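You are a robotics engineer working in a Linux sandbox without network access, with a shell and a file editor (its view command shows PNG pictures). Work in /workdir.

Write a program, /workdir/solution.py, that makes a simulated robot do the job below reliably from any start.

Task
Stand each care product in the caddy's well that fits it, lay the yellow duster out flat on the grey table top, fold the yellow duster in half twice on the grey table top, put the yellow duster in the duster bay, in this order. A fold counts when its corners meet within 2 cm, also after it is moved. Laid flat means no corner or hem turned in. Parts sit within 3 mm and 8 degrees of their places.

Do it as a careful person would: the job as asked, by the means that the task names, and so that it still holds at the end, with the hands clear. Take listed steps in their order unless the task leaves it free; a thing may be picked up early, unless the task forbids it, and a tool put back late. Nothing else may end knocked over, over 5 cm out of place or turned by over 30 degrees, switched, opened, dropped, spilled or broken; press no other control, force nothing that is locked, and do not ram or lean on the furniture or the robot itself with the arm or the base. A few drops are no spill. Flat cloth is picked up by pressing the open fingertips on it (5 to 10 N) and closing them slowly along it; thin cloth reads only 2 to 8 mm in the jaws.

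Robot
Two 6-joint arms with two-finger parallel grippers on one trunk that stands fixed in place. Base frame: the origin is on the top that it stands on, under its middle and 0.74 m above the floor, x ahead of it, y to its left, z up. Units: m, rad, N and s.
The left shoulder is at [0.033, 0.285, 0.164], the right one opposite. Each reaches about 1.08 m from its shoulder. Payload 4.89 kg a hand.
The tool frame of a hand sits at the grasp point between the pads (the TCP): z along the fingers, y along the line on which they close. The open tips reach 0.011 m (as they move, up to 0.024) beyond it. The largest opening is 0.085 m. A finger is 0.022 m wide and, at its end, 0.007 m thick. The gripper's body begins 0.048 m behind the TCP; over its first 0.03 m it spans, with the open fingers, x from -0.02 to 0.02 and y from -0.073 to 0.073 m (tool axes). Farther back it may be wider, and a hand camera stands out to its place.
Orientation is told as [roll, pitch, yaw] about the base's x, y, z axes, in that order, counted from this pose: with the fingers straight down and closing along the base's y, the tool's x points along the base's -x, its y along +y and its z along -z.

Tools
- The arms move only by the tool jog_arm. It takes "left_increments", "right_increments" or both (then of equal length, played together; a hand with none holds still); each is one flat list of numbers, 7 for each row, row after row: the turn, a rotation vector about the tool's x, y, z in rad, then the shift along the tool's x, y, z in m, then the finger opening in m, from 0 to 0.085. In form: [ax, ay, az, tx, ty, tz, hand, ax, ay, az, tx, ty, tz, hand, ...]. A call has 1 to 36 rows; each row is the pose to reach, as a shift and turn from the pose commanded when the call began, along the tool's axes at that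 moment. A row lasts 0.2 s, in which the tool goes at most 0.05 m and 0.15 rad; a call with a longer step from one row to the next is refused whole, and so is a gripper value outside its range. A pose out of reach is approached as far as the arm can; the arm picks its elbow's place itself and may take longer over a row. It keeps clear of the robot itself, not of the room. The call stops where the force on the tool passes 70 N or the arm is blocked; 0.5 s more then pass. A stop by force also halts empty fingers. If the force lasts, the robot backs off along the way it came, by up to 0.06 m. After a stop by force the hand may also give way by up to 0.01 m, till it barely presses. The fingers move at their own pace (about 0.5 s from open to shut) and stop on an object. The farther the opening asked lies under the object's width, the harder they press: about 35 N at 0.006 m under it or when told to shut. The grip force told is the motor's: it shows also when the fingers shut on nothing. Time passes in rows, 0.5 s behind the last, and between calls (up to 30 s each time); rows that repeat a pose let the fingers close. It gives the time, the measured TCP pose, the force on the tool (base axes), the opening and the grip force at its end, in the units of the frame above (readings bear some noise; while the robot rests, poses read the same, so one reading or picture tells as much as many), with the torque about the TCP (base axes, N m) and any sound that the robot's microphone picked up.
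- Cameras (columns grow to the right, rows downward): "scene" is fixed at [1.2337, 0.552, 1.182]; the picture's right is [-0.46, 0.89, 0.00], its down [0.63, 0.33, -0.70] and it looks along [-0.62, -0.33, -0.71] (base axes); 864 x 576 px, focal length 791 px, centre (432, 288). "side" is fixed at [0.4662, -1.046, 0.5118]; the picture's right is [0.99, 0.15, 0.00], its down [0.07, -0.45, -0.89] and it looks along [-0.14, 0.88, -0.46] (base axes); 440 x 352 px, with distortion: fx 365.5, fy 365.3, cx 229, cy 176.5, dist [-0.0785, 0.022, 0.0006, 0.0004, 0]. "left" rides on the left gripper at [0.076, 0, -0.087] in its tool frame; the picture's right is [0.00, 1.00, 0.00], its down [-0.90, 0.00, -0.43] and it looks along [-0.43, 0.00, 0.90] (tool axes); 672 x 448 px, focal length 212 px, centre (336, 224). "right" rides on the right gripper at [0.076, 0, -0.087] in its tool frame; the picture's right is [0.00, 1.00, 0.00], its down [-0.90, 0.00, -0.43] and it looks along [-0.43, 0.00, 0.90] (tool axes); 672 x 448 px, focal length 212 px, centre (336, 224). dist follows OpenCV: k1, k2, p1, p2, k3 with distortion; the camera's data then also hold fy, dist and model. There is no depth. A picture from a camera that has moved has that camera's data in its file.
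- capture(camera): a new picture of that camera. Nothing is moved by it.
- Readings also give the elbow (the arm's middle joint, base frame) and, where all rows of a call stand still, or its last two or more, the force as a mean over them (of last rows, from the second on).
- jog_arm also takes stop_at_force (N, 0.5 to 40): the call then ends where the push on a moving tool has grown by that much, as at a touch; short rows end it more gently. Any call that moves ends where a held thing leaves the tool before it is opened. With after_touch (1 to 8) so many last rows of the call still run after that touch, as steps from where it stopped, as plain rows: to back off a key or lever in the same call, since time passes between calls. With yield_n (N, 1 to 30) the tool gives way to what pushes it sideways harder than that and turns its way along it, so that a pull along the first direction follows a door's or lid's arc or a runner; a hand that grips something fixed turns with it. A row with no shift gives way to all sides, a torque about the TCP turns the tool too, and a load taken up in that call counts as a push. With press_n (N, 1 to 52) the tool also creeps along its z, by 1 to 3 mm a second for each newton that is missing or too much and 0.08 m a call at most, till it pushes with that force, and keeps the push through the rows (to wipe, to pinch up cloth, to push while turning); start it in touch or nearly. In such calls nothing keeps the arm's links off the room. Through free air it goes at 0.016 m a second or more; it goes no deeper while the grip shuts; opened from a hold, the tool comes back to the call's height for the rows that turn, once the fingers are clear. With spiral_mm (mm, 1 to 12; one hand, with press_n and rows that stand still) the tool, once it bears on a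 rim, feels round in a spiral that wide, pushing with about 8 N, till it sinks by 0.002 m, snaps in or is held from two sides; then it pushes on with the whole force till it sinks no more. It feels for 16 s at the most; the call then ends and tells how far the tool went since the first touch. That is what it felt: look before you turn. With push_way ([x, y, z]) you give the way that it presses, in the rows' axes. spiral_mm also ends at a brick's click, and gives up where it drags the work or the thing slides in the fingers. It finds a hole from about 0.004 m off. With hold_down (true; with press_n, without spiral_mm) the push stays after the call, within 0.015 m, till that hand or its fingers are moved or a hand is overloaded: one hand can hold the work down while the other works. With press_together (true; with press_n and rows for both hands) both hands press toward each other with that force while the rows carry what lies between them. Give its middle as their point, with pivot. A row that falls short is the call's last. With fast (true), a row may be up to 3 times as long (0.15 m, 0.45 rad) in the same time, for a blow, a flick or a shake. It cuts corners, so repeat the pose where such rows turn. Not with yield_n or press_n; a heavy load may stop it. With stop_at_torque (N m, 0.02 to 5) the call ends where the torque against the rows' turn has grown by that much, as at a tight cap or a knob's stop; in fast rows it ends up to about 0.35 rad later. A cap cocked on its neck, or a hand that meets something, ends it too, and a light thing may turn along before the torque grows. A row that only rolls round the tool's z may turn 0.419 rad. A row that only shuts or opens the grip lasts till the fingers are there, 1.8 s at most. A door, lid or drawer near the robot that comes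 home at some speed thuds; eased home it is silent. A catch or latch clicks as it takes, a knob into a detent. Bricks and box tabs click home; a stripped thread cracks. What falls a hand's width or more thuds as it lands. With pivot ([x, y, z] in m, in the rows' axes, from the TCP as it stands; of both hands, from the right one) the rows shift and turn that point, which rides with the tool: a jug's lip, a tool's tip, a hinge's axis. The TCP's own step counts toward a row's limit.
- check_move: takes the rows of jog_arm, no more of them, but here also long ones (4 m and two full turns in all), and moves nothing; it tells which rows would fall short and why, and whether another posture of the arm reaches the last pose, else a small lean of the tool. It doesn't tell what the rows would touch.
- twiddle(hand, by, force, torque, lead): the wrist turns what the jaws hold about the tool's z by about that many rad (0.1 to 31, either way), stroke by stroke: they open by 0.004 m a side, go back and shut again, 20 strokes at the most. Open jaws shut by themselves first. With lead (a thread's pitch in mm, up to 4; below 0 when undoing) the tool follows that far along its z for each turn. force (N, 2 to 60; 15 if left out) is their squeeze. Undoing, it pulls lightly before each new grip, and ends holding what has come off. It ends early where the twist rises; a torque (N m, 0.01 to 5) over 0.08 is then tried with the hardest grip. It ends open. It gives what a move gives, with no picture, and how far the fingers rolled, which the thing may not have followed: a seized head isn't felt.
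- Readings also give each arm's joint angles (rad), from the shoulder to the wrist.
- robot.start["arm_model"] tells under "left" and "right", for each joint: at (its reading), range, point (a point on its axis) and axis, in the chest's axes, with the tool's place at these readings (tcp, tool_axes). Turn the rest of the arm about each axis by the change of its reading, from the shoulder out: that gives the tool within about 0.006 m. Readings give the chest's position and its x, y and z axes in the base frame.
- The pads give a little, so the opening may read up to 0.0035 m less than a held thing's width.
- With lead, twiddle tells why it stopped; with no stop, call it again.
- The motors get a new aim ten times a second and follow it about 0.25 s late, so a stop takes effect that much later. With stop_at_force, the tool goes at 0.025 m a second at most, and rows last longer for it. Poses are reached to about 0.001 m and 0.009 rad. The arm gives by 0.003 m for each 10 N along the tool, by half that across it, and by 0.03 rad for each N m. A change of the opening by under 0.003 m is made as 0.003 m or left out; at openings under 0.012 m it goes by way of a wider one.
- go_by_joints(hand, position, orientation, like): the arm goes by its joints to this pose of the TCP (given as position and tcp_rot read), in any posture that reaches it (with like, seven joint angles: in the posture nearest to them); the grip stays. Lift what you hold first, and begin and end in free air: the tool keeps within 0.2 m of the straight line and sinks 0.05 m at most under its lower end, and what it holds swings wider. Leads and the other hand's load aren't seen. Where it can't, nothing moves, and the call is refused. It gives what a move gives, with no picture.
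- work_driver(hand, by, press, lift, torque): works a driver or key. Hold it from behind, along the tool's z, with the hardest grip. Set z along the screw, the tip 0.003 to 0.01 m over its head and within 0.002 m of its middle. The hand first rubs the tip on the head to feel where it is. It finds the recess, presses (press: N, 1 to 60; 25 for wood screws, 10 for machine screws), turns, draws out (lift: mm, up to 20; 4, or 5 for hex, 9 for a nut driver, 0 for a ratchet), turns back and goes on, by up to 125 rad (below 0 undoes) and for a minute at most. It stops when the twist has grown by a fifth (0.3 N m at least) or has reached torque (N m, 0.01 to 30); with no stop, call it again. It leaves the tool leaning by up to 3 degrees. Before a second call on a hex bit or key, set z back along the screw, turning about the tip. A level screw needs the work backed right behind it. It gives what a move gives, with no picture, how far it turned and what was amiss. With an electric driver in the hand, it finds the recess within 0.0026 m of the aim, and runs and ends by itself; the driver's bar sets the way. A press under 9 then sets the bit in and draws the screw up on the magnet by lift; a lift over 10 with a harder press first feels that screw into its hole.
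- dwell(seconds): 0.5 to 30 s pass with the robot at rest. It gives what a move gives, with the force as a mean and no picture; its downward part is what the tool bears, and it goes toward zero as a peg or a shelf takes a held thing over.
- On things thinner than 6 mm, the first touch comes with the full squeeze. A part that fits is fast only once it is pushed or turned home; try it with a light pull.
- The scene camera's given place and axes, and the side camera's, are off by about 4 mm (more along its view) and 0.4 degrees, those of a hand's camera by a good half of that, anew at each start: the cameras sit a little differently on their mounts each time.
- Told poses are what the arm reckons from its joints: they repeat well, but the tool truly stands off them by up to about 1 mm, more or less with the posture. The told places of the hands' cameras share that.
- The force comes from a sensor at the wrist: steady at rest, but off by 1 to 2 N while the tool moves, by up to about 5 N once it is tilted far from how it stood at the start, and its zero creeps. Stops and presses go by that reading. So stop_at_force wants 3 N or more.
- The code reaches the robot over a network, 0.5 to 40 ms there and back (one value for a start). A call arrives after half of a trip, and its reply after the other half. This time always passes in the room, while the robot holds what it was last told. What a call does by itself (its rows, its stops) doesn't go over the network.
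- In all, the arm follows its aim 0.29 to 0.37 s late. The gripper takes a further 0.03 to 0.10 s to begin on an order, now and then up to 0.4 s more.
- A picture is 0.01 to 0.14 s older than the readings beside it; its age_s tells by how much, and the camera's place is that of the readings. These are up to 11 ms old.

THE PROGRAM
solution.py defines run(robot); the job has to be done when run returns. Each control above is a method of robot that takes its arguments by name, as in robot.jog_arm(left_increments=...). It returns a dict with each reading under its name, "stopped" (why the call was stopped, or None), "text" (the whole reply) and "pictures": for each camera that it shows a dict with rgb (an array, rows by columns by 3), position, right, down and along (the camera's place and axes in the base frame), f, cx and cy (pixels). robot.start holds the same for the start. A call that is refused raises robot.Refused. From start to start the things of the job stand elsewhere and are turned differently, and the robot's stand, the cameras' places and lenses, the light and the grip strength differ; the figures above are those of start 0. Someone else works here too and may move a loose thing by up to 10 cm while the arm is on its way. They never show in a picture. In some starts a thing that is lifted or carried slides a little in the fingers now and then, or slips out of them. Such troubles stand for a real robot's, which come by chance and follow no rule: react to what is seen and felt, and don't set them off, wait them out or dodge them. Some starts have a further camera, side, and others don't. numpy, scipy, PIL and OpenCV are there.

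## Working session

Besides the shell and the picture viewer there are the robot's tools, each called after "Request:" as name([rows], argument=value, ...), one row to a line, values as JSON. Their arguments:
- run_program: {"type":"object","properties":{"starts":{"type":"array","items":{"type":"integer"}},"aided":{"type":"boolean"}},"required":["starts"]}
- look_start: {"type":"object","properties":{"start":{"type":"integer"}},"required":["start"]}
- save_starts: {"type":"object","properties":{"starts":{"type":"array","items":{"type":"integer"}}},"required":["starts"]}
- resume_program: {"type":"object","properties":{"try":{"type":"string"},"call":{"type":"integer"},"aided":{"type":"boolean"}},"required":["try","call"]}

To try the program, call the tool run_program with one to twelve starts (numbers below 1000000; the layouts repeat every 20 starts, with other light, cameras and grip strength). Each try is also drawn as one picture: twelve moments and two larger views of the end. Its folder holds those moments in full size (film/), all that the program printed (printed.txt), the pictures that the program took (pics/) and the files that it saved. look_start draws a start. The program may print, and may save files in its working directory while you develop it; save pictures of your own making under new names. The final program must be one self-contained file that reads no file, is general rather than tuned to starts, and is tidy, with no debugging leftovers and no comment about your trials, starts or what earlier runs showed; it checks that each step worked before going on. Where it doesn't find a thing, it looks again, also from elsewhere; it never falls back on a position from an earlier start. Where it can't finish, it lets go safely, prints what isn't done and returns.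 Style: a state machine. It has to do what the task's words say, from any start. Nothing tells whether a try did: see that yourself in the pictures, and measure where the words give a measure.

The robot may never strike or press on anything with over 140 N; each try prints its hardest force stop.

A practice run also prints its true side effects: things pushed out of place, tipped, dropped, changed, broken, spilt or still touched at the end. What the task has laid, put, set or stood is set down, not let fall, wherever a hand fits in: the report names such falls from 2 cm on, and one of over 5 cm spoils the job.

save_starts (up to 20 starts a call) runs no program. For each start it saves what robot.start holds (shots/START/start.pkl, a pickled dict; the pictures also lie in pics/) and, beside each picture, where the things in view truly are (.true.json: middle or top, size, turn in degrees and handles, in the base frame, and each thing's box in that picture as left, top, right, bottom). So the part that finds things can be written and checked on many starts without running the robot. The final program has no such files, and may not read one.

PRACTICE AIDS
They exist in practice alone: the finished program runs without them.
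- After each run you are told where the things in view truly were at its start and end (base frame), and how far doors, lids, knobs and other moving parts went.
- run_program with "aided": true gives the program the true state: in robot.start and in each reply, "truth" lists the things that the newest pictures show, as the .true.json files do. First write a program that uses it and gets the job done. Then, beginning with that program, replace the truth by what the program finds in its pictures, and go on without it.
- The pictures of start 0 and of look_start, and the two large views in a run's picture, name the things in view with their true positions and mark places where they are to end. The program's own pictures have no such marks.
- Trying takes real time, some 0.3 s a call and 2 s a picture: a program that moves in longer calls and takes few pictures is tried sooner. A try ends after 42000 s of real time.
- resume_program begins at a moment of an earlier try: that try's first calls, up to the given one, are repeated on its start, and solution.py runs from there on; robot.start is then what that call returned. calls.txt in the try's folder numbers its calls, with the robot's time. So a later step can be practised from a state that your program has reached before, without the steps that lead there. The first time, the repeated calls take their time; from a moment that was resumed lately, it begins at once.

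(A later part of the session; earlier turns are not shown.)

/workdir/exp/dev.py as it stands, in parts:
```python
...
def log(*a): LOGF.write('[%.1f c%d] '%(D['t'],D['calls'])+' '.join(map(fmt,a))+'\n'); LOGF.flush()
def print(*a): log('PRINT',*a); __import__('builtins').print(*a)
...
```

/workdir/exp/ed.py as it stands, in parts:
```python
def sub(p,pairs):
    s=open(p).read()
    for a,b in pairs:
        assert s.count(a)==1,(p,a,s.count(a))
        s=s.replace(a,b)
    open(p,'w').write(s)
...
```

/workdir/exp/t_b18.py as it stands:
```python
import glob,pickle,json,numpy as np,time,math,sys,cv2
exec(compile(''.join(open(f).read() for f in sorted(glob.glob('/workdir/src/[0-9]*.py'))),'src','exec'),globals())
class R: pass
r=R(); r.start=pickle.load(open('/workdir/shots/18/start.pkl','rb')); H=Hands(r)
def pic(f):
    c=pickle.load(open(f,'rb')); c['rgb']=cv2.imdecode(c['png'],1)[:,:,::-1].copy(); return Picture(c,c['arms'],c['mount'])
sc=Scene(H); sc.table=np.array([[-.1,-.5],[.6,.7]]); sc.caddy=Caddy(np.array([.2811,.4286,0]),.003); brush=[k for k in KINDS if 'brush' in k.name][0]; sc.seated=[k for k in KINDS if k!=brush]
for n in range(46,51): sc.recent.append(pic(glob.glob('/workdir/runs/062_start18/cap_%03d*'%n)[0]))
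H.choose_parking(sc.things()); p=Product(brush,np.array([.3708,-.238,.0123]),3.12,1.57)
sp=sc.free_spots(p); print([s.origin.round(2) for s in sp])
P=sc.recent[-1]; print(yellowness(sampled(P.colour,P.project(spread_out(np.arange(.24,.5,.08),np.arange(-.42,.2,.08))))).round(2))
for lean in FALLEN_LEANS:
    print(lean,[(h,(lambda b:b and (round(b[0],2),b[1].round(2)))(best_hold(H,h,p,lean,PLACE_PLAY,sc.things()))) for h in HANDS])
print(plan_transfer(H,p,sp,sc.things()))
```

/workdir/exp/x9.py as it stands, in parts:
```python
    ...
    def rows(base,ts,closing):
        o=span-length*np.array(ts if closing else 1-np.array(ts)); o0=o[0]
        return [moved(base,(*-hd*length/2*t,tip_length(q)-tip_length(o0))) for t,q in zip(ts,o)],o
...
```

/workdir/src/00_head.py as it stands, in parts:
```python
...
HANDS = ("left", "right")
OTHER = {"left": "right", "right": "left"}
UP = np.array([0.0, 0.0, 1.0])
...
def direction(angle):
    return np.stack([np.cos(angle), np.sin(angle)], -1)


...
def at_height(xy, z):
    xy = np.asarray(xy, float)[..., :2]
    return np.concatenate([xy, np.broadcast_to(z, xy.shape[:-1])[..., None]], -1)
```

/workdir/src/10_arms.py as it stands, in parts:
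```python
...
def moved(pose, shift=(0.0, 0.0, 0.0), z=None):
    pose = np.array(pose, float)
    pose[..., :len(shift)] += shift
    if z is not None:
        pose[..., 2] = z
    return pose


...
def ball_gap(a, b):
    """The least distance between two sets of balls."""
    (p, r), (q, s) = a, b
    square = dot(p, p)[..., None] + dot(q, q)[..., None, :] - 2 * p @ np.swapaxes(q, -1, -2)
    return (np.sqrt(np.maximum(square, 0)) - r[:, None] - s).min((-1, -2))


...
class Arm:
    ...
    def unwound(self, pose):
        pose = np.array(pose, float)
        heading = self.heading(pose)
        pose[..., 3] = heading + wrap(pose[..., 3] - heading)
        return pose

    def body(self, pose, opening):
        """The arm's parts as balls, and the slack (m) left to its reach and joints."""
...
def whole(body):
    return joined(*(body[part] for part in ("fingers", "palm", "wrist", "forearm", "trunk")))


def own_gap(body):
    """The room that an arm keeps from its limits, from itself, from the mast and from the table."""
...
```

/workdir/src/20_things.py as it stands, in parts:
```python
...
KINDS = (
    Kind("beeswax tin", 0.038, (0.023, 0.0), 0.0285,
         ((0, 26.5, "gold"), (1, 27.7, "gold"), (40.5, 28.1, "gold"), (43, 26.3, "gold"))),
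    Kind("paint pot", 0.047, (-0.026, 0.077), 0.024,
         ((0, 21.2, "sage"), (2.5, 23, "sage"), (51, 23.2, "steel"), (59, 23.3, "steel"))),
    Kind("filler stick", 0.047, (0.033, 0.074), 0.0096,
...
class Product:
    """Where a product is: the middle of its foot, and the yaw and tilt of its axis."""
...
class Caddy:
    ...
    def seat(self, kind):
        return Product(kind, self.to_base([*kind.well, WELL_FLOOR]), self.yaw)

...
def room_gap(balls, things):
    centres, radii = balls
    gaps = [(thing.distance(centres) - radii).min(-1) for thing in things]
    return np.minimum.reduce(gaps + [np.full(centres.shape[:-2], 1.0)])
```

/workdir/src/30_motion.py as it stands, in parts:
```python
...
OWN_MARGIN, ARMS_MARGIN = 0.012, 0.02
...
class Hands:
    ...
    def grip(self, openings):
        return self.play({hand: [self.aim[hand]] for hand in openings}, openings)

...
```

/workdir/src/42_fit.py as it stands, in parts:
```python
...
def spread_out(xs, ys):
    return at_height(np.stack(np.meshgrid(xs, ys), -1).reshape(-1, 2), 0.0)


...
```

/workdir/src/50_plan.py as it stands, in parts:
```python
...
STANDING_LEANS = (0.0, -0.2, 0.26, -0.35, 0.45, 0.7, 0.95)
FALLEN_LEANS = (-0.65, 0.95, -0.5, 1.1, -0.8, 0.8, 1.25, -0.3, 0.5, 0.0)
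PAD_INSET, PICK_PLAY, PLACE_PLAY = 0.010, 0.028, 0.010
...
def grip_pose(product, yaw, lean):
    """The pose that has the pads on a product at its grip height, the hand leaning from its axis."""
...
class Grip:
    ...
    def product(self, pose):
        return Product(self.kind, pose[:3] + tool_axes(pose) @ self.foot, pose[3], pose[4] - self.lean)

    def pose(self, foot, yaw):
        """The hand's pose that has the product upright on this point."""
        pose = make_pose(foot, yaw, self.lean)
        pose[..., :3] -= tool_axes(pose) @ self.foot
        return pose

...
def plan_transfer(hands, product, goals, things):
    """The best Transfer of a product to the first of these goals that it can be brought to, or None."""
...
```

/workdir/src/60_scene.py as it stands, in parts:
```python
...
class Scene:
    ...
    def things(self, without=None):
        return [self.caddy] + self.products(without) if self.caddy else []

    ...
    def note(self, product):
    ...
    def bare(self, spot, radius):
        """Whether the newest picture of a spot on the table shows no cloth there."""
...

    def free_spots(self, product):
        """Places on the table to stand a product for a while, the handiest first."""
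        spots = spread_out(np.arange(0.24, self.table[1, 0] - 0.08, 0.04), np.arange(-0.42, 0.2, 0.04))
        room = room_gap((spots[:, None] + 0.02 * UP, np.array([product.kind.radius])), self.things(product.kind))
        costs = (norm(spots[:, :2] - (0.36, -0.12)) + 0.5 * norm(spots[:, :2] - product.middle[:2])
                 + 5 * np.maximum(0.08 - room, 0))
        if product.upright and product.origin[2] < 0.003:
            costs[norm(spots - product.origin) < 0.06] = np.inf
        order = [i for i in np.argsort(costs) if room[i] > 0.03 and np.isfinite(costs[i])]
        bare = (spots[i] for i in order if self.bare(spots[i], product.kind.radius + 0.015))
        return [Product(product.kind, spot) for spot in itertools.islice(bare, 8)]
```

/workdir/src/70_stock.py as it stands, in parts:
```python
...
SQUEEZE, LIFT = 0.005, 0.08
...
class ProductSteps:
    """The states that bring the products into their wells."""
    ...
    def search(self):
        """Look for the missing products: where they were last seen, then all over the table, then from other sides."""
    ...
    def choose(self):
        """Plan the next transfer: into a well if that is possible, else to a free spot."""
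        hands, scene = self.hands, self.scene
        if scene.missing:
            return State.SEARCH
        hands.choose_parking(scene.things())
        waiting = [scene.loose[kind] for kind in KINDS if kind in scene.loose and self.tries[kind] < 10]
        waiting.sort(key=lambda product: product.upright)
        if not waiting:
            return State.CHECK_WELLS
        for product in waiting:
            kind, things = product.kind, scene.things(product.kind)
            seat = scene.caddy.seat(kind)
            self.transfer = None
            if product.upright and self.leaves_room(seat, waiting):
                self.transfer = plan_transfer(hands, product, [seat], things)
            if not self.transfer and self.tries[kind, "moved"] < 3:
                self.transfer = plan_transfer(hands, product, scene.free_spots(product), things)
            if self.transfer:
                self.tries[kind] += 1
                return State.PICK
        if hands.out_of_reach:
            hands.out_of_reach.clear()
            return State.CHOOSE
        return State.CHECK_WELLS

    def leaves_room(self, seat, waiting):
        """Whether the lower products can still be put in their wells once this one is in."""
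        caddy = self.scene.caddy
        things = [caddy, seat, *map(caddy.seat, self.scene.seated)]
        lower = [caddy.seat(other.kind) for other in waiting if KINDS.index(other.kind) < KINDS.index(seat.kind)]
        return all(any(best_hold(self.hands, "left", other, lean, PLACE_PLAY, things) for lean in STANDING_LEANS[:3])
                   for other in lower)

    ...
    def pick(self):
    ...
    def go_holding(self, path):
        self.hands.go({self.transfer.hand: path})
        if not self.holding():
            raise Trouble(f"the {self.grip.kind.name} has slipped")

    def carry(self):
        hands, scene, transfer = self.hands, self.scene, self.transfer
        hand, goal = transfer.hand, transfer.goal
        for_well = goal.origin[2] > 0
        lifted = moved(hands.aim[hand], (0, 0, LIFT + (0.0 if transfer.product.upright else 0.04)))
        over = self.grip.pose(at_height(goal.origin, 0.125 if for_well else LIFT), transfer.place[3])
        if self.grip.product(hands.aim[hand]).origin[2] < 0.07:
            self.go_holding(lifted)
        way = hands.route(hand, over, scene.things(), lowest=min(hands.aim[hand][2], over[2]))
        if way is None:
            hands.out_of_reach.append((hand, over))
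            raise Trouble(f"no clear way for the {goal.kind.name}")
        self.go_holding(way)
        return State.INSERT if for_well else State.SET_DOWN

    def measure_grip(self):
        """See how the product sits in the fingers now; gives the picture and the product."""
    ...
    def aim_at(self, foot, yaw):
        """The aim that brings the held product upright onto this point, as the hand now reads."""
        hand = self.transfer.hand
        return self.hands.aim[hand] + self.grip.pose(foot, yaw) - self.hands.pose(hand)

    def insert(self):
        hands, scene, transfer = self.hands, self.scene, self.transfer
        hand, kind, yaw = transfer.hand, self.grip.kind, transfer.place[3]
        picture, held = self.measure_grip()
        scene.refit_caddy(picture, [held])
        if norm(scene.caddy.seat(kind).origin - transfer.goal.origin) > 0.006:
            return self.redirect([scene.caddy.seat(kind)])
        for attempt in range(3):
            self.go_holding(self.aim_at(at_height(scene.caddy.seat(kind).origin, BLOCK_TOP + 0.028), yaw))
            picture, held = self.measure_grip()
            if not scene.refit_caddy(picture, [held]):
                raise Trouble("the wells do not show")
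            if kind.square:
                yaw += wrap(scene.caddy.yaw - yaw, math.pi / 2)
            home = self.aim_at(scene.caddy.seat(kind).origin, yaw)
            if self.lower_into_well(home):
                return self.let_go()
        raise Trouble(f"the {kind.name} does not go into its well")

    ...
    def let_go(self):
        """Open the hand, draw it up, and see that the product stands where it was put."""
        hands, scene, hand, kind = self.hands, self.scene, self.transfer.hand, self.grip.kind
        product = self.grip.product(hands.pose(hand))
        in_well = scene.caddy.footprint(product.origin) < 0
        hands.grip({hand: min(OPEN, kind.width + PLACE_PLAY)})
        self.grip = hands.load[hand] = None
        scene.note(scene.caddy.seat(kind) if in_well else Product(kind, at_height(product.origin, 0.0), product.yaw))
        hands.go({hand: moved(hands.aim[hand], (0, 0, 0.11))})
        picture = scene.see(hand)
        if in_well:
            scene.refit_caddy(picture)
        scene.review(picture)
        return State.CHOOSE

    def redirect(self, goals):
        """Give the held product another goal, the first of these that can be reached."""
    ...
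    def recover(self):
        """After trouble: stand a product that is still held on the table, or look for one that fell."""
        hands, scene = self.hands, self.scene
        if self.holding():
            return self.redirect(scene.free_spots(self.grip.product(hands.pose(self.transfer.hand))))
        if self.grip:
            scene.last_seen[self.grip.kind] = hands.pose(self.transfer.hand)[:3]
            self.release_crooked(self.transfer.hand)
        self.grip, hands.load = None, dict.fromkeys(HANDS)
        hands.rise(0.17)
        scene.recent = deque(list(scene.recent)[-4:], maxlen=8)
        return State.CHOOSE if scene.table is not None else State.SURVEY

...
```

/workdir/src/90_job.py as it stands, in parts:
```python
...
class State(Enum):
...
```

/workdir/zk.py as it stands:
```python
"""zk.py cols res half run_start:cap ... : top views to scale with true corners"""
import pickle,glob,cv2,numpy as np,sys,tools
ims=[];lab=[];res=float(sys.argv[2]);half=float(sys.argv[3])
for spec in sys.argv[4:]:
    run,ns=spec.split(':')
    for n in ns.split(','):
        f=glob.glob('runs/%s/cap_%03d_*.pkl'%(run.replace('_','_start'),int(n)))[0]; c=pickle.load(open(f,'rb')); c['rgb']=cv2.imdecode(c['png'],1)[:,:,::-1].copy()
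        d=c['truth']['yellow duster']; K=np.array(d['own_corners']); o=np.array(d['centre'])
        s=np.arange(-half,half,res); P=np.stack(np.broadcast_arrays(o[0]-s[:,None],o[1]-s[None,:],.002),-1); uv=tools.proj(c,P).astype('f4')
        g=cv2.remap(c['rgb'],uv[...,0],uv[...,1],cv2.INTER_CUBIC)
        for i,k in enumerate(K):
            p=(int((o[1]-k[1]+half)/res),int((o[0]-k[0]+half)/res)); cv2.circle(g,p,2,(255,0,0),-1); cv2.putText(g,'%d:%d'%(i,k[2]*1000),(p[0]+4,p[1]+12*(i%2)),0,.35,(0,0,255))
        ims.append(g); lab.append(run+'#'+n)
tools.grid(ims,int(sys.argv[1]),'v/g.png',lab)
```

```bash
cd /workdir; sed -n 1,154p src/10_arms.py; cat >> exp/t_b18.py <<'EOF'
for lean in FALLEN_LEANS:
  for h in HANDS:
    poses=H.arm[h].unwound(grip_pose(p,p.yaw+np.arange(2)*math.pi,lean)); poses=poses[np.abs(poses[:,4])<1.3]
    for q in poses:
        col=np.array([moved(q,(0,0,r)) for r in (0,.02,.04,.065,.095,.125)]); b=H.arm[h].body(col,.04)
        print(lean,h,q.round(2),'own',(own_gap(b)-OWN_MARGIN).round(3),'room',room_gap(whole(b),sc.things()).min().round(3),'other',(ball_gap(whole(b),whole(H.body(OTHER[h],H.parked[OTHER[h]])))-ARMS_MARGIN).min().round(3))
EOF
python3 exp/t_b18.py | tail -20
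```

```text
# ---------------------------------------------------------------- the arms

UPPER_ARM, FOREARM, WRIST_LINK, TOOL_LENGTH = 0.425, 0.392, 0.1, 0.242
SHOULDER_SIDE, FOREARM_SIDE, WRIST_SIDE = 0.138, 0.007, 0.134
WRIST_TURN = 2.95
FINGERS_DOWN = np.diag([-1.0, 1.0, -1.0])
MAST = [((0.0, 0.0, 0.03), (-0.02, 0.0, 0.09), 3, 0.048),
        ((-0.02, 0.0, 0.10), (-0.24, 0.0, 1.0), 24, 0.030)]


def make_pose(place, yaw=0.0, pitch=0.0, roll=0.0):
    place = np.asarray(place, float)
    parts = np.broadcast_arrays(place[..., 0], place[..., 1], place[..., 2], yaw, pitch, roll)
    return np.stack(parts, -1)


def moved(pose, shift=(0.0, 0.0, 0.0), z=None):
    pose = np.array(pose, float)
    pose[..., :len(shift)] += shift
    if z is not None:
        pose[..., 2] = z
    return pose


def tool_axes(pose):
    pose = np.asarray(pose, float)
    turn = Rotation.from_euler("ZYX", pose.reshape(-1, 6)[:, 3:]).as_matrix()
    return (turn @ FINGERS_DOWN).reshape(pose.shape[:-1] + (3, 3))


def backed(pose, distance):
    """A pose drawn back along its fingers."""
    return moved(pose, -distance * tool_axes(pose)[:, 2])


def tip_length(opening):
    """How far the fingertips reach beyond the grasp point."""
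    return math.sqrt(0.0571 ** 2 - (opening / 2 - 0.0049) ** 2) - 0.0325


def strung(links):
    """Balls (centres, radii) along links given as (start, end, count, radius)."""
    centres = [np.linspace(a, b, n, axis=-2) for a, b, n, _ in links]
    radii = [np.full(n, r) for _, _, n, r in links]
    return np.concatenate(centres, -2), np.concatenate(radii)


def joined(*balls):
    return np.concatenate([c for c, _ in balls], -2), np.concatenate([r for _, r in balls])


def ball_gap(a, b):
    """The least distance between two sets of balls."""
    (p, r), (q, s) = a, b
    square = dot(p, p)[..., None] + dot(q, q)[..., None, :] - 2 * p @ np.swapaxes(q, -1, -2)
    return (np.sqrt(np.maximum(square, 0)) - r[:, None] - s).min((-1, -2))


def carried(balls, pose):
    """Balls given in the tool frame, with the tool at this pose."""
    return pose[..., None, :3] + balls[0] @ np.swapaxes(tool_axes(pose), -1, -2), balls[1]


def bottom(balls):
    return (balls[0][..., 2] - balls[1]).min(-1)


def finger_balls(opening):
    """Both fingers with their links, in the tool frame."""
    half, tip = opening / 2, tip_length(opening)
    knuckle = (0.055 + 0.008 * opening / OPEN, -0.063 - 0.024 * opening / OPEN)
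    links = []
    for x, y in itertools.product((-1, 1), repeat=2):
        pad, joint = y * (half + 0.0035), (0.007 * x, y * (half + 0.024), tip - 0.051)
        links += [((0.007 * x, pad, tip - 0.004), (0.007 * x, pad, tip - 0.034), 4, 0.005),
                  ((0.007 * x, y * (half + 0.010), tip - 0.040), joint, 2, 0.009),
                  (joint, (0.007 * x, y * knuckle[0], knuckle[1]), 3, 0.011),
                  ((0.013 * x, y * (half + 0.008), tip - 0.046), (0.013 * x, y * 0.014, -0.075), 3, 0.008)]
    return strung(links)


PALM = strung([((0, -0.028, -0.068), (0, 0.028, -0.068), 3, 0.021),
               ((0, 0, -0.105), (0, 0, -0.20), 4, 0.042),
               ((-0.046, -0.01, -0.092), (-0.046, 0.01, -0.092), 2, 0.022),
               ((0.055, 0, -0.108), (0.080, 0, -0.094), 2, 0.020)])


class Arm:
    """Closed-form kinematics of one arm, elbow up, for one pose or many."""

    def __init__(self, start, hand):
        self.foot = np.add(start["chest position"], start["arm_model"][hand]["point"][0])
        self.inward = -1.0 if hand == "left" else 1.0

    def heading(self, pose):
        wrist = pose[..., :3] - TOOL_LENGTH * tool_axes(pose)[..., 2] - self.foot
        side = np.arcsin(WRIST_SIDE / np.maximum(norm(wrist[..., :2]), WRIST_SIDE))
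        return bearing(wrist) - self.inward * side

    def unwound(self, pose):
        pose = np.array(pose, float)
        heading = self.heading(pose)
        pose[..., 3] = heading + wrap(pose[..., 3] - heading)
        return pose

    def body(self, pose, opening):
        """The arm's parts as balls, and the slack (m) left to its reach and joints."""
        pose = np.asarray(pose, float)
        axes, heading = tool_axes(pose), self.heading(pose)
        fingers = axes[..., 2]
        ahead = at_height(direction(heading), 0.0)
        side = self.inward * np.cross(UP, ahead)
        link = unit(np.cross(fingers, self.inward * side))
        wrist = pose[..., :3] - TOOL_LENGTH * fingers
        bend = wrist - WRIST_LINK * link
        out, high = dot(bend - self.foot, ahead), bend[..., 2] - self.foot[2]
        span = np.hypot(out, high)
        cosine = (UPPER_ARM ** 2 + span ** 2 - FOREARM ** 2) / (2 * UPPER_ARM * np.maximum(span, 1e-3))
        lean = np.arctan2(out, high) - np.arccos(np.clip(cosine, -1, 1))
        foot = np.broadcast_to(self.foot, ahead.shape)
        elbow = foot + UPPER_ARM * (np.sin(lean)[..., None] * ahead + np.cos(lean)[..., None] * UP)
        end = bend - (WRIST_SIDE - FOREARM_SIDE) * side
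        slack = np.minimum.reduce([
            UPPER_ARM + FOREARM - 0.006 - span, span - 0.14, 0.2 * (lean + 1.55),
            norm((wrist - self.foot)[..., :2]) - WRIST_SIDE - 0.015,
            0.2 * (WRIST_TURN - np.abs(pose[..., 3] - heading))])
        return {
            "slack": slack,
            "fingers": carried(finger_balls(opening), pose),
            "palm": carried(PALM, pose),
            "wrist": strung([(wrist, wrist - 0.02 * fingers, 2, 0.046),
                             (wrist, bend - 0.02 * link, 4, 0.044),
                             (bend, end - 0.02 * side, 4, 0.044)]),
            "forearm": strung([(end, elbow + FOREARM_SIDE * side, 10, 0.047)]),
            "trunk": strung([(foot - 0.15 * UP, foot - 0.11 * UP, 2, 0.076),
                             (foot - 0.06 * UP, foot + 0.02 * UP, 3, 0.064),
                             (foot, foot + 0.165 * side, 5, 0.064),
                             (foot + SHOULDER_SIDE * side, elbow + SHOULDER_SIDE * side, 11, 0.056),
                             (elbow, elbow + 0.165 * side, 4, 0.064)]),
        }


def whole(body):
    return joined(*(body[part] for part in ("fingers", "palm", "wrist", "forearm", "trunk")))


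def own_gap(body):
    """The room that an arm keeps from its limits, from itself, from the mast and from the table."""
    hand = joined(body["fingers"], body["palm"])
    return np.minimum.reduce([body["slack"] + 0.02, ball_gap(joined(hand, body["wrist"]), body["trunk"]),
                              ball_gap(hand, body["forearm"]), ball_gap(whole(body), strung(MAST)),
                              bottom(body["fingers"]) + 0.04, bottom(joined(body["palm"], body["wrist"])) + 0.005])


0.0 [('left', None), ('right', None)]
None
-0.65 left [ 0.29 -0.24  0.03 -3.16  0.92  0.  ] own [0.01  0.016 0.023 0.029 0.029 0.029] room 0.085 other -0.085
-0.65 right [ 0.29 -0.24  0.03  3.12  0.92  0.  ] own [-0.089 -0.09  -0.082 -0.063 -0.062 -0.048] room 0.383 other 0.252
0.95 left [ 0.29 -0.24  0.03 -0.02 -0.62  0.  ] own [0.031 0.045 0.045 0.045 0.045 0.045] room 0.085 other -0.062
0.95 right [ 0.29 -0.24  0.03 -0.02 -0.62  0.  ] own [-0.059 -0.057 -0.05  -0.036 -0.015  0.01 ] room 0.487 other 0.302
-0.5 left [ 0.29 -0.24  0.02 -3.16  1.07  0.  ] own [-0.012 -0.005  0.004  0.013  0.016  0.016] room 0.085 other -0.084
-0.5 right [ 0.29 -0.24  0.02  3.12  1.07  0.  ] own [-0.072 -0.081 -0.088 -0.089 -0.068 -0.056] room 0.329 other 0.197
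1.1 left [ 0.3  -0.24  0.03 -0.02 -0.47  0.  ] own [0.032 0.052 0.052 0.052 0.052 0.052] room 0.085 other -0.043
1.1 right [ 0.3  -0.24  0.03 -0.02 -0.47  0.  ] own [-0.041 -0.034 -0.023 -0.006  0.018  0.04 ] room 0.488 other 0.356
-0.8 left [ 0.29 -0.24  0.03 -3.16  0.77  0.  ] own [0.028 0.034 0.038 0.038 0.038 0.038] room 0.085 other -0.082
-0.8 right [ 0.29 -0.24  0.03  3.12  0.77  0.  ] own [-0.072 -0.062 -0.065 -0.06  -0.043 -0.022] room 0.485 other 0.277
0.8 left [ 0.29 -0.24  0.03 -0.02 -0.77  0.  ] own [0.012 0.032 0.038 0.038 0.038 0.038] room 0.085 other -0.082
0.8 right [ 0.29 -0.24  0.03 -0.02 -0.77  0.  ] own [-0.072 -0.062 -0.065 -0.06  -0.043 -0.022] room 0.485 other 0.277
1.25 left [ 0.3  -0.24  0.03 -0.02 -0.32  0.  ] own [0.032 0.052 0.057 0.057 0.057 0.057] room 0.085 other -0.035
1.25 right [ 0.3  -0.24  0.03 -0.02 -0.32  0.  ] own [-0.014 -0.003  0.01   0.026  0.047  0.063] room 0.489 other 0.375
-0.3 left [ 0.29 -0.24  0.02 -3.16  1.27  0.  ] own [-0.04  -0.036 -0.028 -0.021 -0.008  0.002] room 0.085 other -0.084
-0.3 right [ 0.29 -0.24  0.02  3.12  1.27  0.  ] own [-0.069 -0.057 -0.056 -0.068 -0.078 -0.078] room 0.291 other 0.152
0.5 left [ 0.29 -0.24  0.02 -0.02 -1.07  0.  ] own [-0.029 -0.009  0.004  0.013  0.016  0.016] room 0.085 other -0.084
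0.5 right [ 0.29 -0.24  0.02 -0.02 -1.07  0.  ] own [-0.072 -0.081 -0.088 -0.089 -0.068 -0.056] room 0.329 other 0.197
```

```bash
cd /workdir; grep -n "class Product" -A62 src/20_things.py; sed -n 1,40p src/20_things.py; cat exp/ed.py; grep -n -B3 -A8 "fell short" runs/062_start19/log.txt | cut -c1-300
```

```text
156:class Product:
157-    """Where a product is: the middle of its foot, and the yaw and tilt of its axis."""
158-    kind: Kind
159-    origin: np.ndarray
160-    yaw: float = 0.0
161-    tilt: float = 0.0
162-
163-    @cached_property
164-    def axes(self):
165-        return turned_axes(self.yaw, self.tilt)
166-
167-    @property
168-    def wire(self):
169-        return self.kind.wire
170-
171-    @property
172-    def upright(self):
173-        return abs(self.tilt) < 0.3
174-
175-    @property
176-    def middle(self):
177-        return self.point(self.kind.height / 2)
178-
179-    def point(self, height):
180-        return self.origin + height * self.axes[..., 2]
181-
182-    def distance(self, points):
183-        local = (points - self.origin) @ self.axes
184-        out = np.abs(local[..., :2]).max(-1) if self.kind.square else norm(local[..., :2])
185-        high = local[..., 2]
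186-        return box_distance(out - np.interp(high, *self.kind.outline.T), np.maximum(high - self.kind.height, -high))
187-
188-
189-def caddy_wire():
190-    (back, side), front = BLOCK_HALF, BAY_MIDDLE[0] + BAY_HALF[0]
191-    x, y = np.eye(3)[:2]
192-    pieces = [ring((*kind.well, BLOCK_TOP), kind.well_radius, kind.square, (0, 1), (-1, 0)) for kind in KINDS]
193-    for z, flat in ((BLOCK_TOP, UP), (0.0, -UP)):
194-        pieces.append(line((-back, -side, z), (-back, side, z), flat, -x))
195-        pieces += [line((-back, s * side, z), (back, s * side, z), flat, s * y) for s in (-1, 1)]
196-    for z, flat, inset in ((WALL_TOP, UP, 0.0), (0.0, -UP, 0.0), (WALL_TOP, UP, WALL)):
197-        out, end, half = (-1 if inset else 1), front + WALL - inset, side - inset
198-        pieces.append(line((end, -half, z), (end, half, z), flat, out * x, step=0.008))
199-        pieces += [line((back, s * half, z), (end, s * half, z), flat, out * s * y, step=0.008) for s in (-1, 1)]
200-    return Wire.of(pieces)
201-
202-
203-@dataclass
204-class Caddy:
205-    """The caddy's frame: on the table under the middle of its block of wells, x towards the bay."""
206-    origin: np.ndarray
207-    yaw: float
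208-    wire = caddy_wire()
209-
210-    @cached_property
211-    def axes(self):
212-        return turned_axes(self.yaw)
213-
214-    def to_base(self, points):
215-        return self.origin + np.asarray(points) @ self.axes.T
216-
217-    def seat(self, kind):
218-        return Product(kind, self.to_base([*kind.well, WELL_FLOOR]), self.yaw)
# ---------------------------------------------------------------- the things


@dataclass
class Wire:
    """Points on a solid's edges, each with its tangent and the normals of the two faces there.

    An edge that is not sharp shows only where it is part of the silhouette.
    """
    points: np.ndarray
    tangents: np.ndarray
    faces: np.ndarray
    sharp: np.ndarray

    @classmethod
    def of(cls, pieces):
        pieces = [np.broadcast_arrays(*(np.asarray(part, float) for part in piece)) for piece in pieces]
        points, tangents, first, second, sharp = map(np.concatenate, zip(*pieces))
        return cls(points, tangents, np.array([first, second]), sharp[:, 0] > 0)

    def shown(self, eyes):
        first, second = (eyes @ faces.T > dot(faces, self.points) for faces in self.faces)
        return (first != second) | (first & self.sharp)


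def line(a, b, first, second, sharp=True, step=0.004):
    """A straight piece of a wire."""
    a, b = np.asarray(a, float), np.asarray(b, float)
    count = max(1, round(norm(b - a) / step))
    return a + (np.arange(count)[:, None] + 0.5) / count * (b - a), (b - a) / count, first, second, sharp


def ring(middle, radius, square, first, second, sharp=True, step=0.004):
    """A round or square piece of a wire; its two faces are given as (outward, upward)."""
    count = 4 * max(3, round(radius * math.pi / 2 / step))
    share = (np.arange(count) + 0.5) / count
    out = at_height(direction((np.floor(4 * share) / 4 if square else share) * 2 * math.pi), 0.0)
    along = np.cross(UP, out)
    points = middle + radius * (out + square * along * (8 * share[:, None] % 2 - 1))
    tangents = along * radius * (8 if square else 2 * math.pi) / count
def sub(p,pairs):
    s=open(p).read()
    for a,b in pairs:
        assert s.count(a)==1,(p,a,s.count(a))
        s=s.replace(a,b)
    open(p,'w').write(s)
def between(p,a,b,new):
    s=open(p).read(); i=s.index(a); j=s.index(b,i); open(p,'w').write(s[:i]+new+s[j:])
388-[391.6 c212]   jog 2   r [0.2883, -0.0255, 0.118, 1.588, -0.998, -0.004] w 0.0851 F [1.3, 0.0, 1.0]
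389-[391.6 c212] view tail 2
390-[393.0 c213]   jog 12   l [0.4996, 0.501, 0.3978, -0.002, 0.002, 0.0] w 0.0851 F [0.0, 0.6, -1.0] r [0.2974, -0.0334, 0.1182, 1.278, -0.997, -0.009] w 0.0851 F [0.9, 0.1, 1.7]
391:[393.0 c213] view trouble the right hand fell short
392-[393.9 c214]   jog 1   r [0.2977, -0.0334, 0.1399, 1.276, -0.997, -0.007] w 0.0851 F [1.2, -0.2, 1.2]
393-[394.8 c215]   jog 15   l [0.488, 0.4633, 0.3792, -0.002, -0.064, 0.003] w 0.0851 F [0.0, 0.1, -0.2] r [0.2997, -0.0381, 0.1422, 1.262, -0.988, -0.005] w 0.0851 F [0.8, -0.1, 1.2]
394:[394.8 c215] view trouble the left hand fell short
395-[394.8 c215] view diag 1
396-[395.8 c216]   jog 4   l [0.491, 0.4728, 0.384, -0.002, -0.054, -0.002] w 0.0851 F [0.0, -0.4, -0.3] r [0.3, -0.0381, 0.1421, 1.26, -0.988, -0.005] w 0.0851 F [0.9, 0.0, 1.1]
397:[395.8 c216] view trouble the left hand fell short
398-[395.8 c216] STATE STOW
399-[395.8 c216]   best_plan 0.2s [[left, [0.4182, -0.006], [-0.9998, -0.0193], 0.0, [0.4182, -0.006, 0.0244, -1.5515, 0.0, -0.0], [0.4413, 0.4027, 0.0374, 0.0012, 0.0, -0.0]]]
400-[397.6 c217]   jog 13   l [0.4868, 0.4358, 0.3618, -0.117, -0.047, 0.0] w 0.0381 F [0.4, 0.3, 0.2] r [0.2999, -0.0382, 0.1421, 1.26, -0.988, -0.005] w 0.0851 F [0.9, 0.1, 1.3]
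401:[397.6 c217] PRINT stow: the left hand fell short
402-[397.6 c217] STATE RECOVER_DUSTER
403-[397.6 c217] STATE INSPECT
404-[400.8 c218]   jog 12   l [0.5007, 0.4998, 0.4, -0.003, 0.002, 0.001] w 0.0847 F [0.3, 0.6, -1.1] r [0.3904, -0.0058, 0.2302, 0.002, 0.007, -0.002] w 0.0851 F [-0.1, 0.9, 0.0]
405-[400.8 c219]   cap 69 right inspect
406-[400.8 c219]   find 0.5s area 0.286 cut 0.00 sides [170.0, 180.0, 165.0, 167.0] dent 12 corners [[[0.271, -0.072], 117], [[0.298, -0.091], 146], [[0.452, -0.089], 87], [[0.447, 0.076], 94], [[0.28, 0.08], 93]] TRUE 0.27 0.029 [[0.292, -0.09, 0.001], [0.287, -0.08, 0.004], [0.269, -0.074, 0.004],
407-[400.8 c219] FOLDED? 2 False gap 29 [[12.75, -10.75, -1.75], [7.75, -0.75, 1.25], [-10.25, 5.25, 1.25], [-10.25, 6.25, -0.75]]
408-[400.8 c219] STACK table order [0, 3, 1, 2] along [14.0, -9.0, 9.0, -9.0] side [11.0, -7.0, 1.0, -6.0] z [1.0, 2.0, 4.0, 4.0] gap 29 sides [170.0, 180.0, 165.0, 167.0] dent 12 u [0.9996, 0.0265] n [0.0265, -0.9996] len 181 wid 173
409-[400.8 c219] view top 2
```

```bash
cd /workdir; cp -r src old/src_after062; python3 - <<'EOF'
exec(open('exp/ed.py').read())
sub('src/50_plan.py',[("FALLEN_LEANS = (-0.65, 0.95, -0.5, 1.1, -0.8, 0.8, 1.25, -0.3, 0.5, 0.0)","FALLEN_LEANS = (-0.65, 0.95, -0.5, 1.1, -0.8, 0.8, 1.25, -0.3, 0.5, 0.0, 1.57, -1.57, -1.25)")])
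sub('src/60_scene.py',[('''    def free_spots(self, product):
        """Places on the table to stand a product for a while, the handiest first."""
        spots = spread_out(np.arange(0.24, self.table[1, 0] - 0.08, 0.04), np.arange(-0.42, 0.2, 0.04))
        room = room_gap((spots[:, None] + 0.02 * UP, np.array([product.kind.radius])), self.things(product.kind))
''','''    def free_spots(self, product, lying=False):
        """Places on the table to put a product for a while, the handiest first."""
        radius = product.kind.height / 2 if lying else product.kind.radius
        spots = spread_out(np.arange(0.24, self.table[1, 0] - 0.08, 0.04), np.arange(-0.42, 0.2, 0.04))
        room = room_gap((spots[:, None] + 0.02 * UP, np.array([radius])), self.things(product.kind))
'''),("self.bare(spots[i], product.kind.radius + 0.015))","self.bare(spots[i], radius + 0.015))")])
sub('src/70_stock.py',[('''                self.transfer = plan_transfer(hands, product, scene.free_spots(product), things)
            if self.transfer:
''','''                self.transfer = (plan_transfer(hands, product, scene.free_spots(product), things)
                                 or plan_transfer(hands, product, self.handier_lies(product), things))
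            if self.transfer:
'''),
('''    def leaves_room(self''','''    def handier_lies(self, product):
        """Other ways for a fallen product to lie, from which it can be stood up."""
        spots = [] if product.upright else self.scene.free_spots(product, lying=True)[:3]
        for spot, yaw in itertools.product(spots, np.arange(4) * math.pi / 2):
            foot = at_height(spot.origin[:2] - product.kind.height / 2 * direction(yaw), product.origin[2])
            laid = replace(product, origin=foot, yaw=yaw)
            if plan_transfer(self.hands, laid, [spot], self.scene.things(product.kind)):
                yield laid

    def leaves_room(self'''),
('''        for_well = goal.origin[2] > 0
''','''        for_well = goal.upright and goal.origin[2] > 0
'''),
('''        over = self.grip.pose(at_height(goal.origin, 0.125 if for_well else LIFT), transfer.place[3])
''','''        over = moved(transfer.place, LIFT * UP)
        if goal.upright:
            over = self.grip.pose(at_height(goal.origin, 0.125 if for_well else LIFT), transfer.place[3])
'''),
('''        self.measure_grip()
        home = self.aim_at(goal.origin, self.transfer.place[3])
        self.go_holding(moved(home, (0, 0, 0.02)))
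''','''        home = self.transfer.place
        if goal.upright:
            self.measure_grip()
            home = self.aim_at(goal.origin, home[3])
        self.go_holding(moved(home, (0, 0, 0.02)))
'''),
('''        scene.note(scene.caddy.seat(kind) if in_well else Product(kind, at_height(product.origin, 0.0), product.yaw))
''','''        stood = scene.caddy.seat(kind) if in_well else Product(kind, at_height(product.origin, 0.0), product.yaw)
        scene.note(stood if self.transfer.goal.upright else self.transfer.goal)
'''),
('''            return self.redirect(scene.free_spots(self.grip.product(hands.pose(self.transfer.hand))))
''','''            held = self.grip.product(hands.pose(self.transfer.hand))
            return self.redirect(scene.free_spots(held) + [self.transfer.product])
''')])
EOF
python3 - <<'EOF'
s=open('/workdir/exp/t_b18.py').read().split('for lean in FALLEN_LEANS')[0]
exec(s)
st=ProductSteps(H,sc); sc.loose[brush]=p; t=time.time(); print(st.choose(),time.time()-t); T=st.transfer; print(T.hand,T.lean,T.pick.round(2),T.place.round(2),T.goal.origin,T.goal.yaw,T.goal.tilt)
# coverage
sc.bare=lambda *a:True
for kind in (brush,KINDS[0],KINDS[3]):
  sc.seated=[k for k in KINDS if k!=kind]; rows=[]
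  for x in (.16,.24,.32,.40,.48,.56):
    row=''
    for y in (-.42,-.34,-.26,-.18,-.1,-.02,.06,.14):
        n=0
        for yaw in np.arange(4)*math.pi/2+.2:
            q=Product(kind,at_height(np.array([x,y])-kind.height/2*direction(yaw),kind.radius),yaw,1.57); sc.loose={kind:q}; st.tries.clear(); n+=st.choose() is State.PICK
        row+=str(n)
    rows.append(row)
  print(kind.name,rows)
EOF
```

```text
[array([ 0.36, -0.14,  0.  ]), array([ 0.36, -0.1 ,  0.  ]), array([ 0.32, -0.14,  0.  ]), array([ 0.36, -0.18,  0.  ]), array([ 0.32, -0.18,  0.  ]), array([ 0.4 , -0.14,  0.  ]), array([ 0.32, -0.1 ,  0.  ]), array([ 0.4 , -0.18,  0.  ])]
[ 0.03  0.01  0.03  0.03  0.02  0.01  0.04  0.02 -0.01  0.06  0.01  0.05
 -0.03  0.01  0.04  0.01 -0.   -0.03  0.02  0.   -0.   -0.03  0.65 -0.01
 -0.03 -0.02  0.42  0.46 -0.02 -0.03  0.76  0.66]
State.PICK 0.6102347373962402
right 1.57 [ 0.3  -0.24  0.03 -0.02  0.    0.  ] [ 0.37 -0.14  0.03  3.14  0.    0.  ] [ 0.307  -0.14    0.0123] 0.0 1.57
wax brush ['12244444', '12244444', '44444444', '44444444', '44444444', '44444444']
beeswax tin ['12244444', '12444444', '44444444', '44444444', '44444444', '44444444']
scratch pen ['12244444', '22244444', '44444444', '44444444', '44444444', '44444444']
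```

```bash
cd /workdir; python3 - <<'EOF'
import glob,re,numpy as np
for st in (9,11,19,17,5,1):
    L=open('runs/062_start%d/log.txt'%st).read().splitlines(); out=[]
    for i,l in enumerate(L):
        if ' cap ' in l and 'inspect' in l: cap=l.split(' cap ')[1].split()[0]
        if ' STATE ' in l and 'INSPECT' not in l and 'RECOVER' not in l: act=l.split()[-1]
        if ' find ' in l and 'area' in l:
            m=re.search(r'TRUE (\S+)',l)
            if float(m[1])>.8: out.append('%s>%s'%(act[:2],cap))
    print(st,' '.join(out))
EOF
```

```text
9 SP>53 SM>55 SM>57 SP>59 SM>61 SM>63 SP>65 SM>67 SM>69 SP>71 SM>73 SP>86 SM>88 SM>90 SP>92 SM>94
11 SP>58 SM>60 SM>62 SP>64 SM>66 SM>68 SP>78 SM>80 SM>82 SP>84 SM>86 SM>88 SP>90 SM>92 SM>94 SP>96 SP>98 SM>100 SM>102 SP>124 SM>126 SM>128 SP>130 SM>132 SM>134 SP>136 SM>138
19 SP>52 SM>54 SP>95 SM>97 SM>99 SP>101 SM>103 SM>105 SP>107 SM>109 SM>111 SP>113 SM>115 SM>117 SP>119 SM>121 SM>122 SP>124 SM>126 SM>128
17 SP>52 SM>54 SM>56 SP>112 SM>114 SM>116 SP>118 SM>120 SM>122 SP>124 SM>126 SM>128
5 SP>58 SM>60 SM>62 SP>64 SM>66 SP>102 SM>104 SM>106 SP>108 SM>110 SM>112 SP>114 SM>116 SM>118 SP>120 SM>122 SM>124 SP>126 SM>128 SM>130
1 SP>54 SM>56 SM>58 SP>60 SM>62 SM>64 SP>118 SM>120 SM>122 SP>124
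```

```bash
cd /workdir; python3 zk.py 8 .0018 .22 062_9:53,55,57,59,61,63,65,67 062_11:58,60,62,64,66,78,84,90 062_19:101,107,113,115,117,119,124,128 062_17:112,118,124,128 062_5:108,114,120,126 062_1:54,56,58,60,62,64 062_5:58,62
```

```text
(no output)
```

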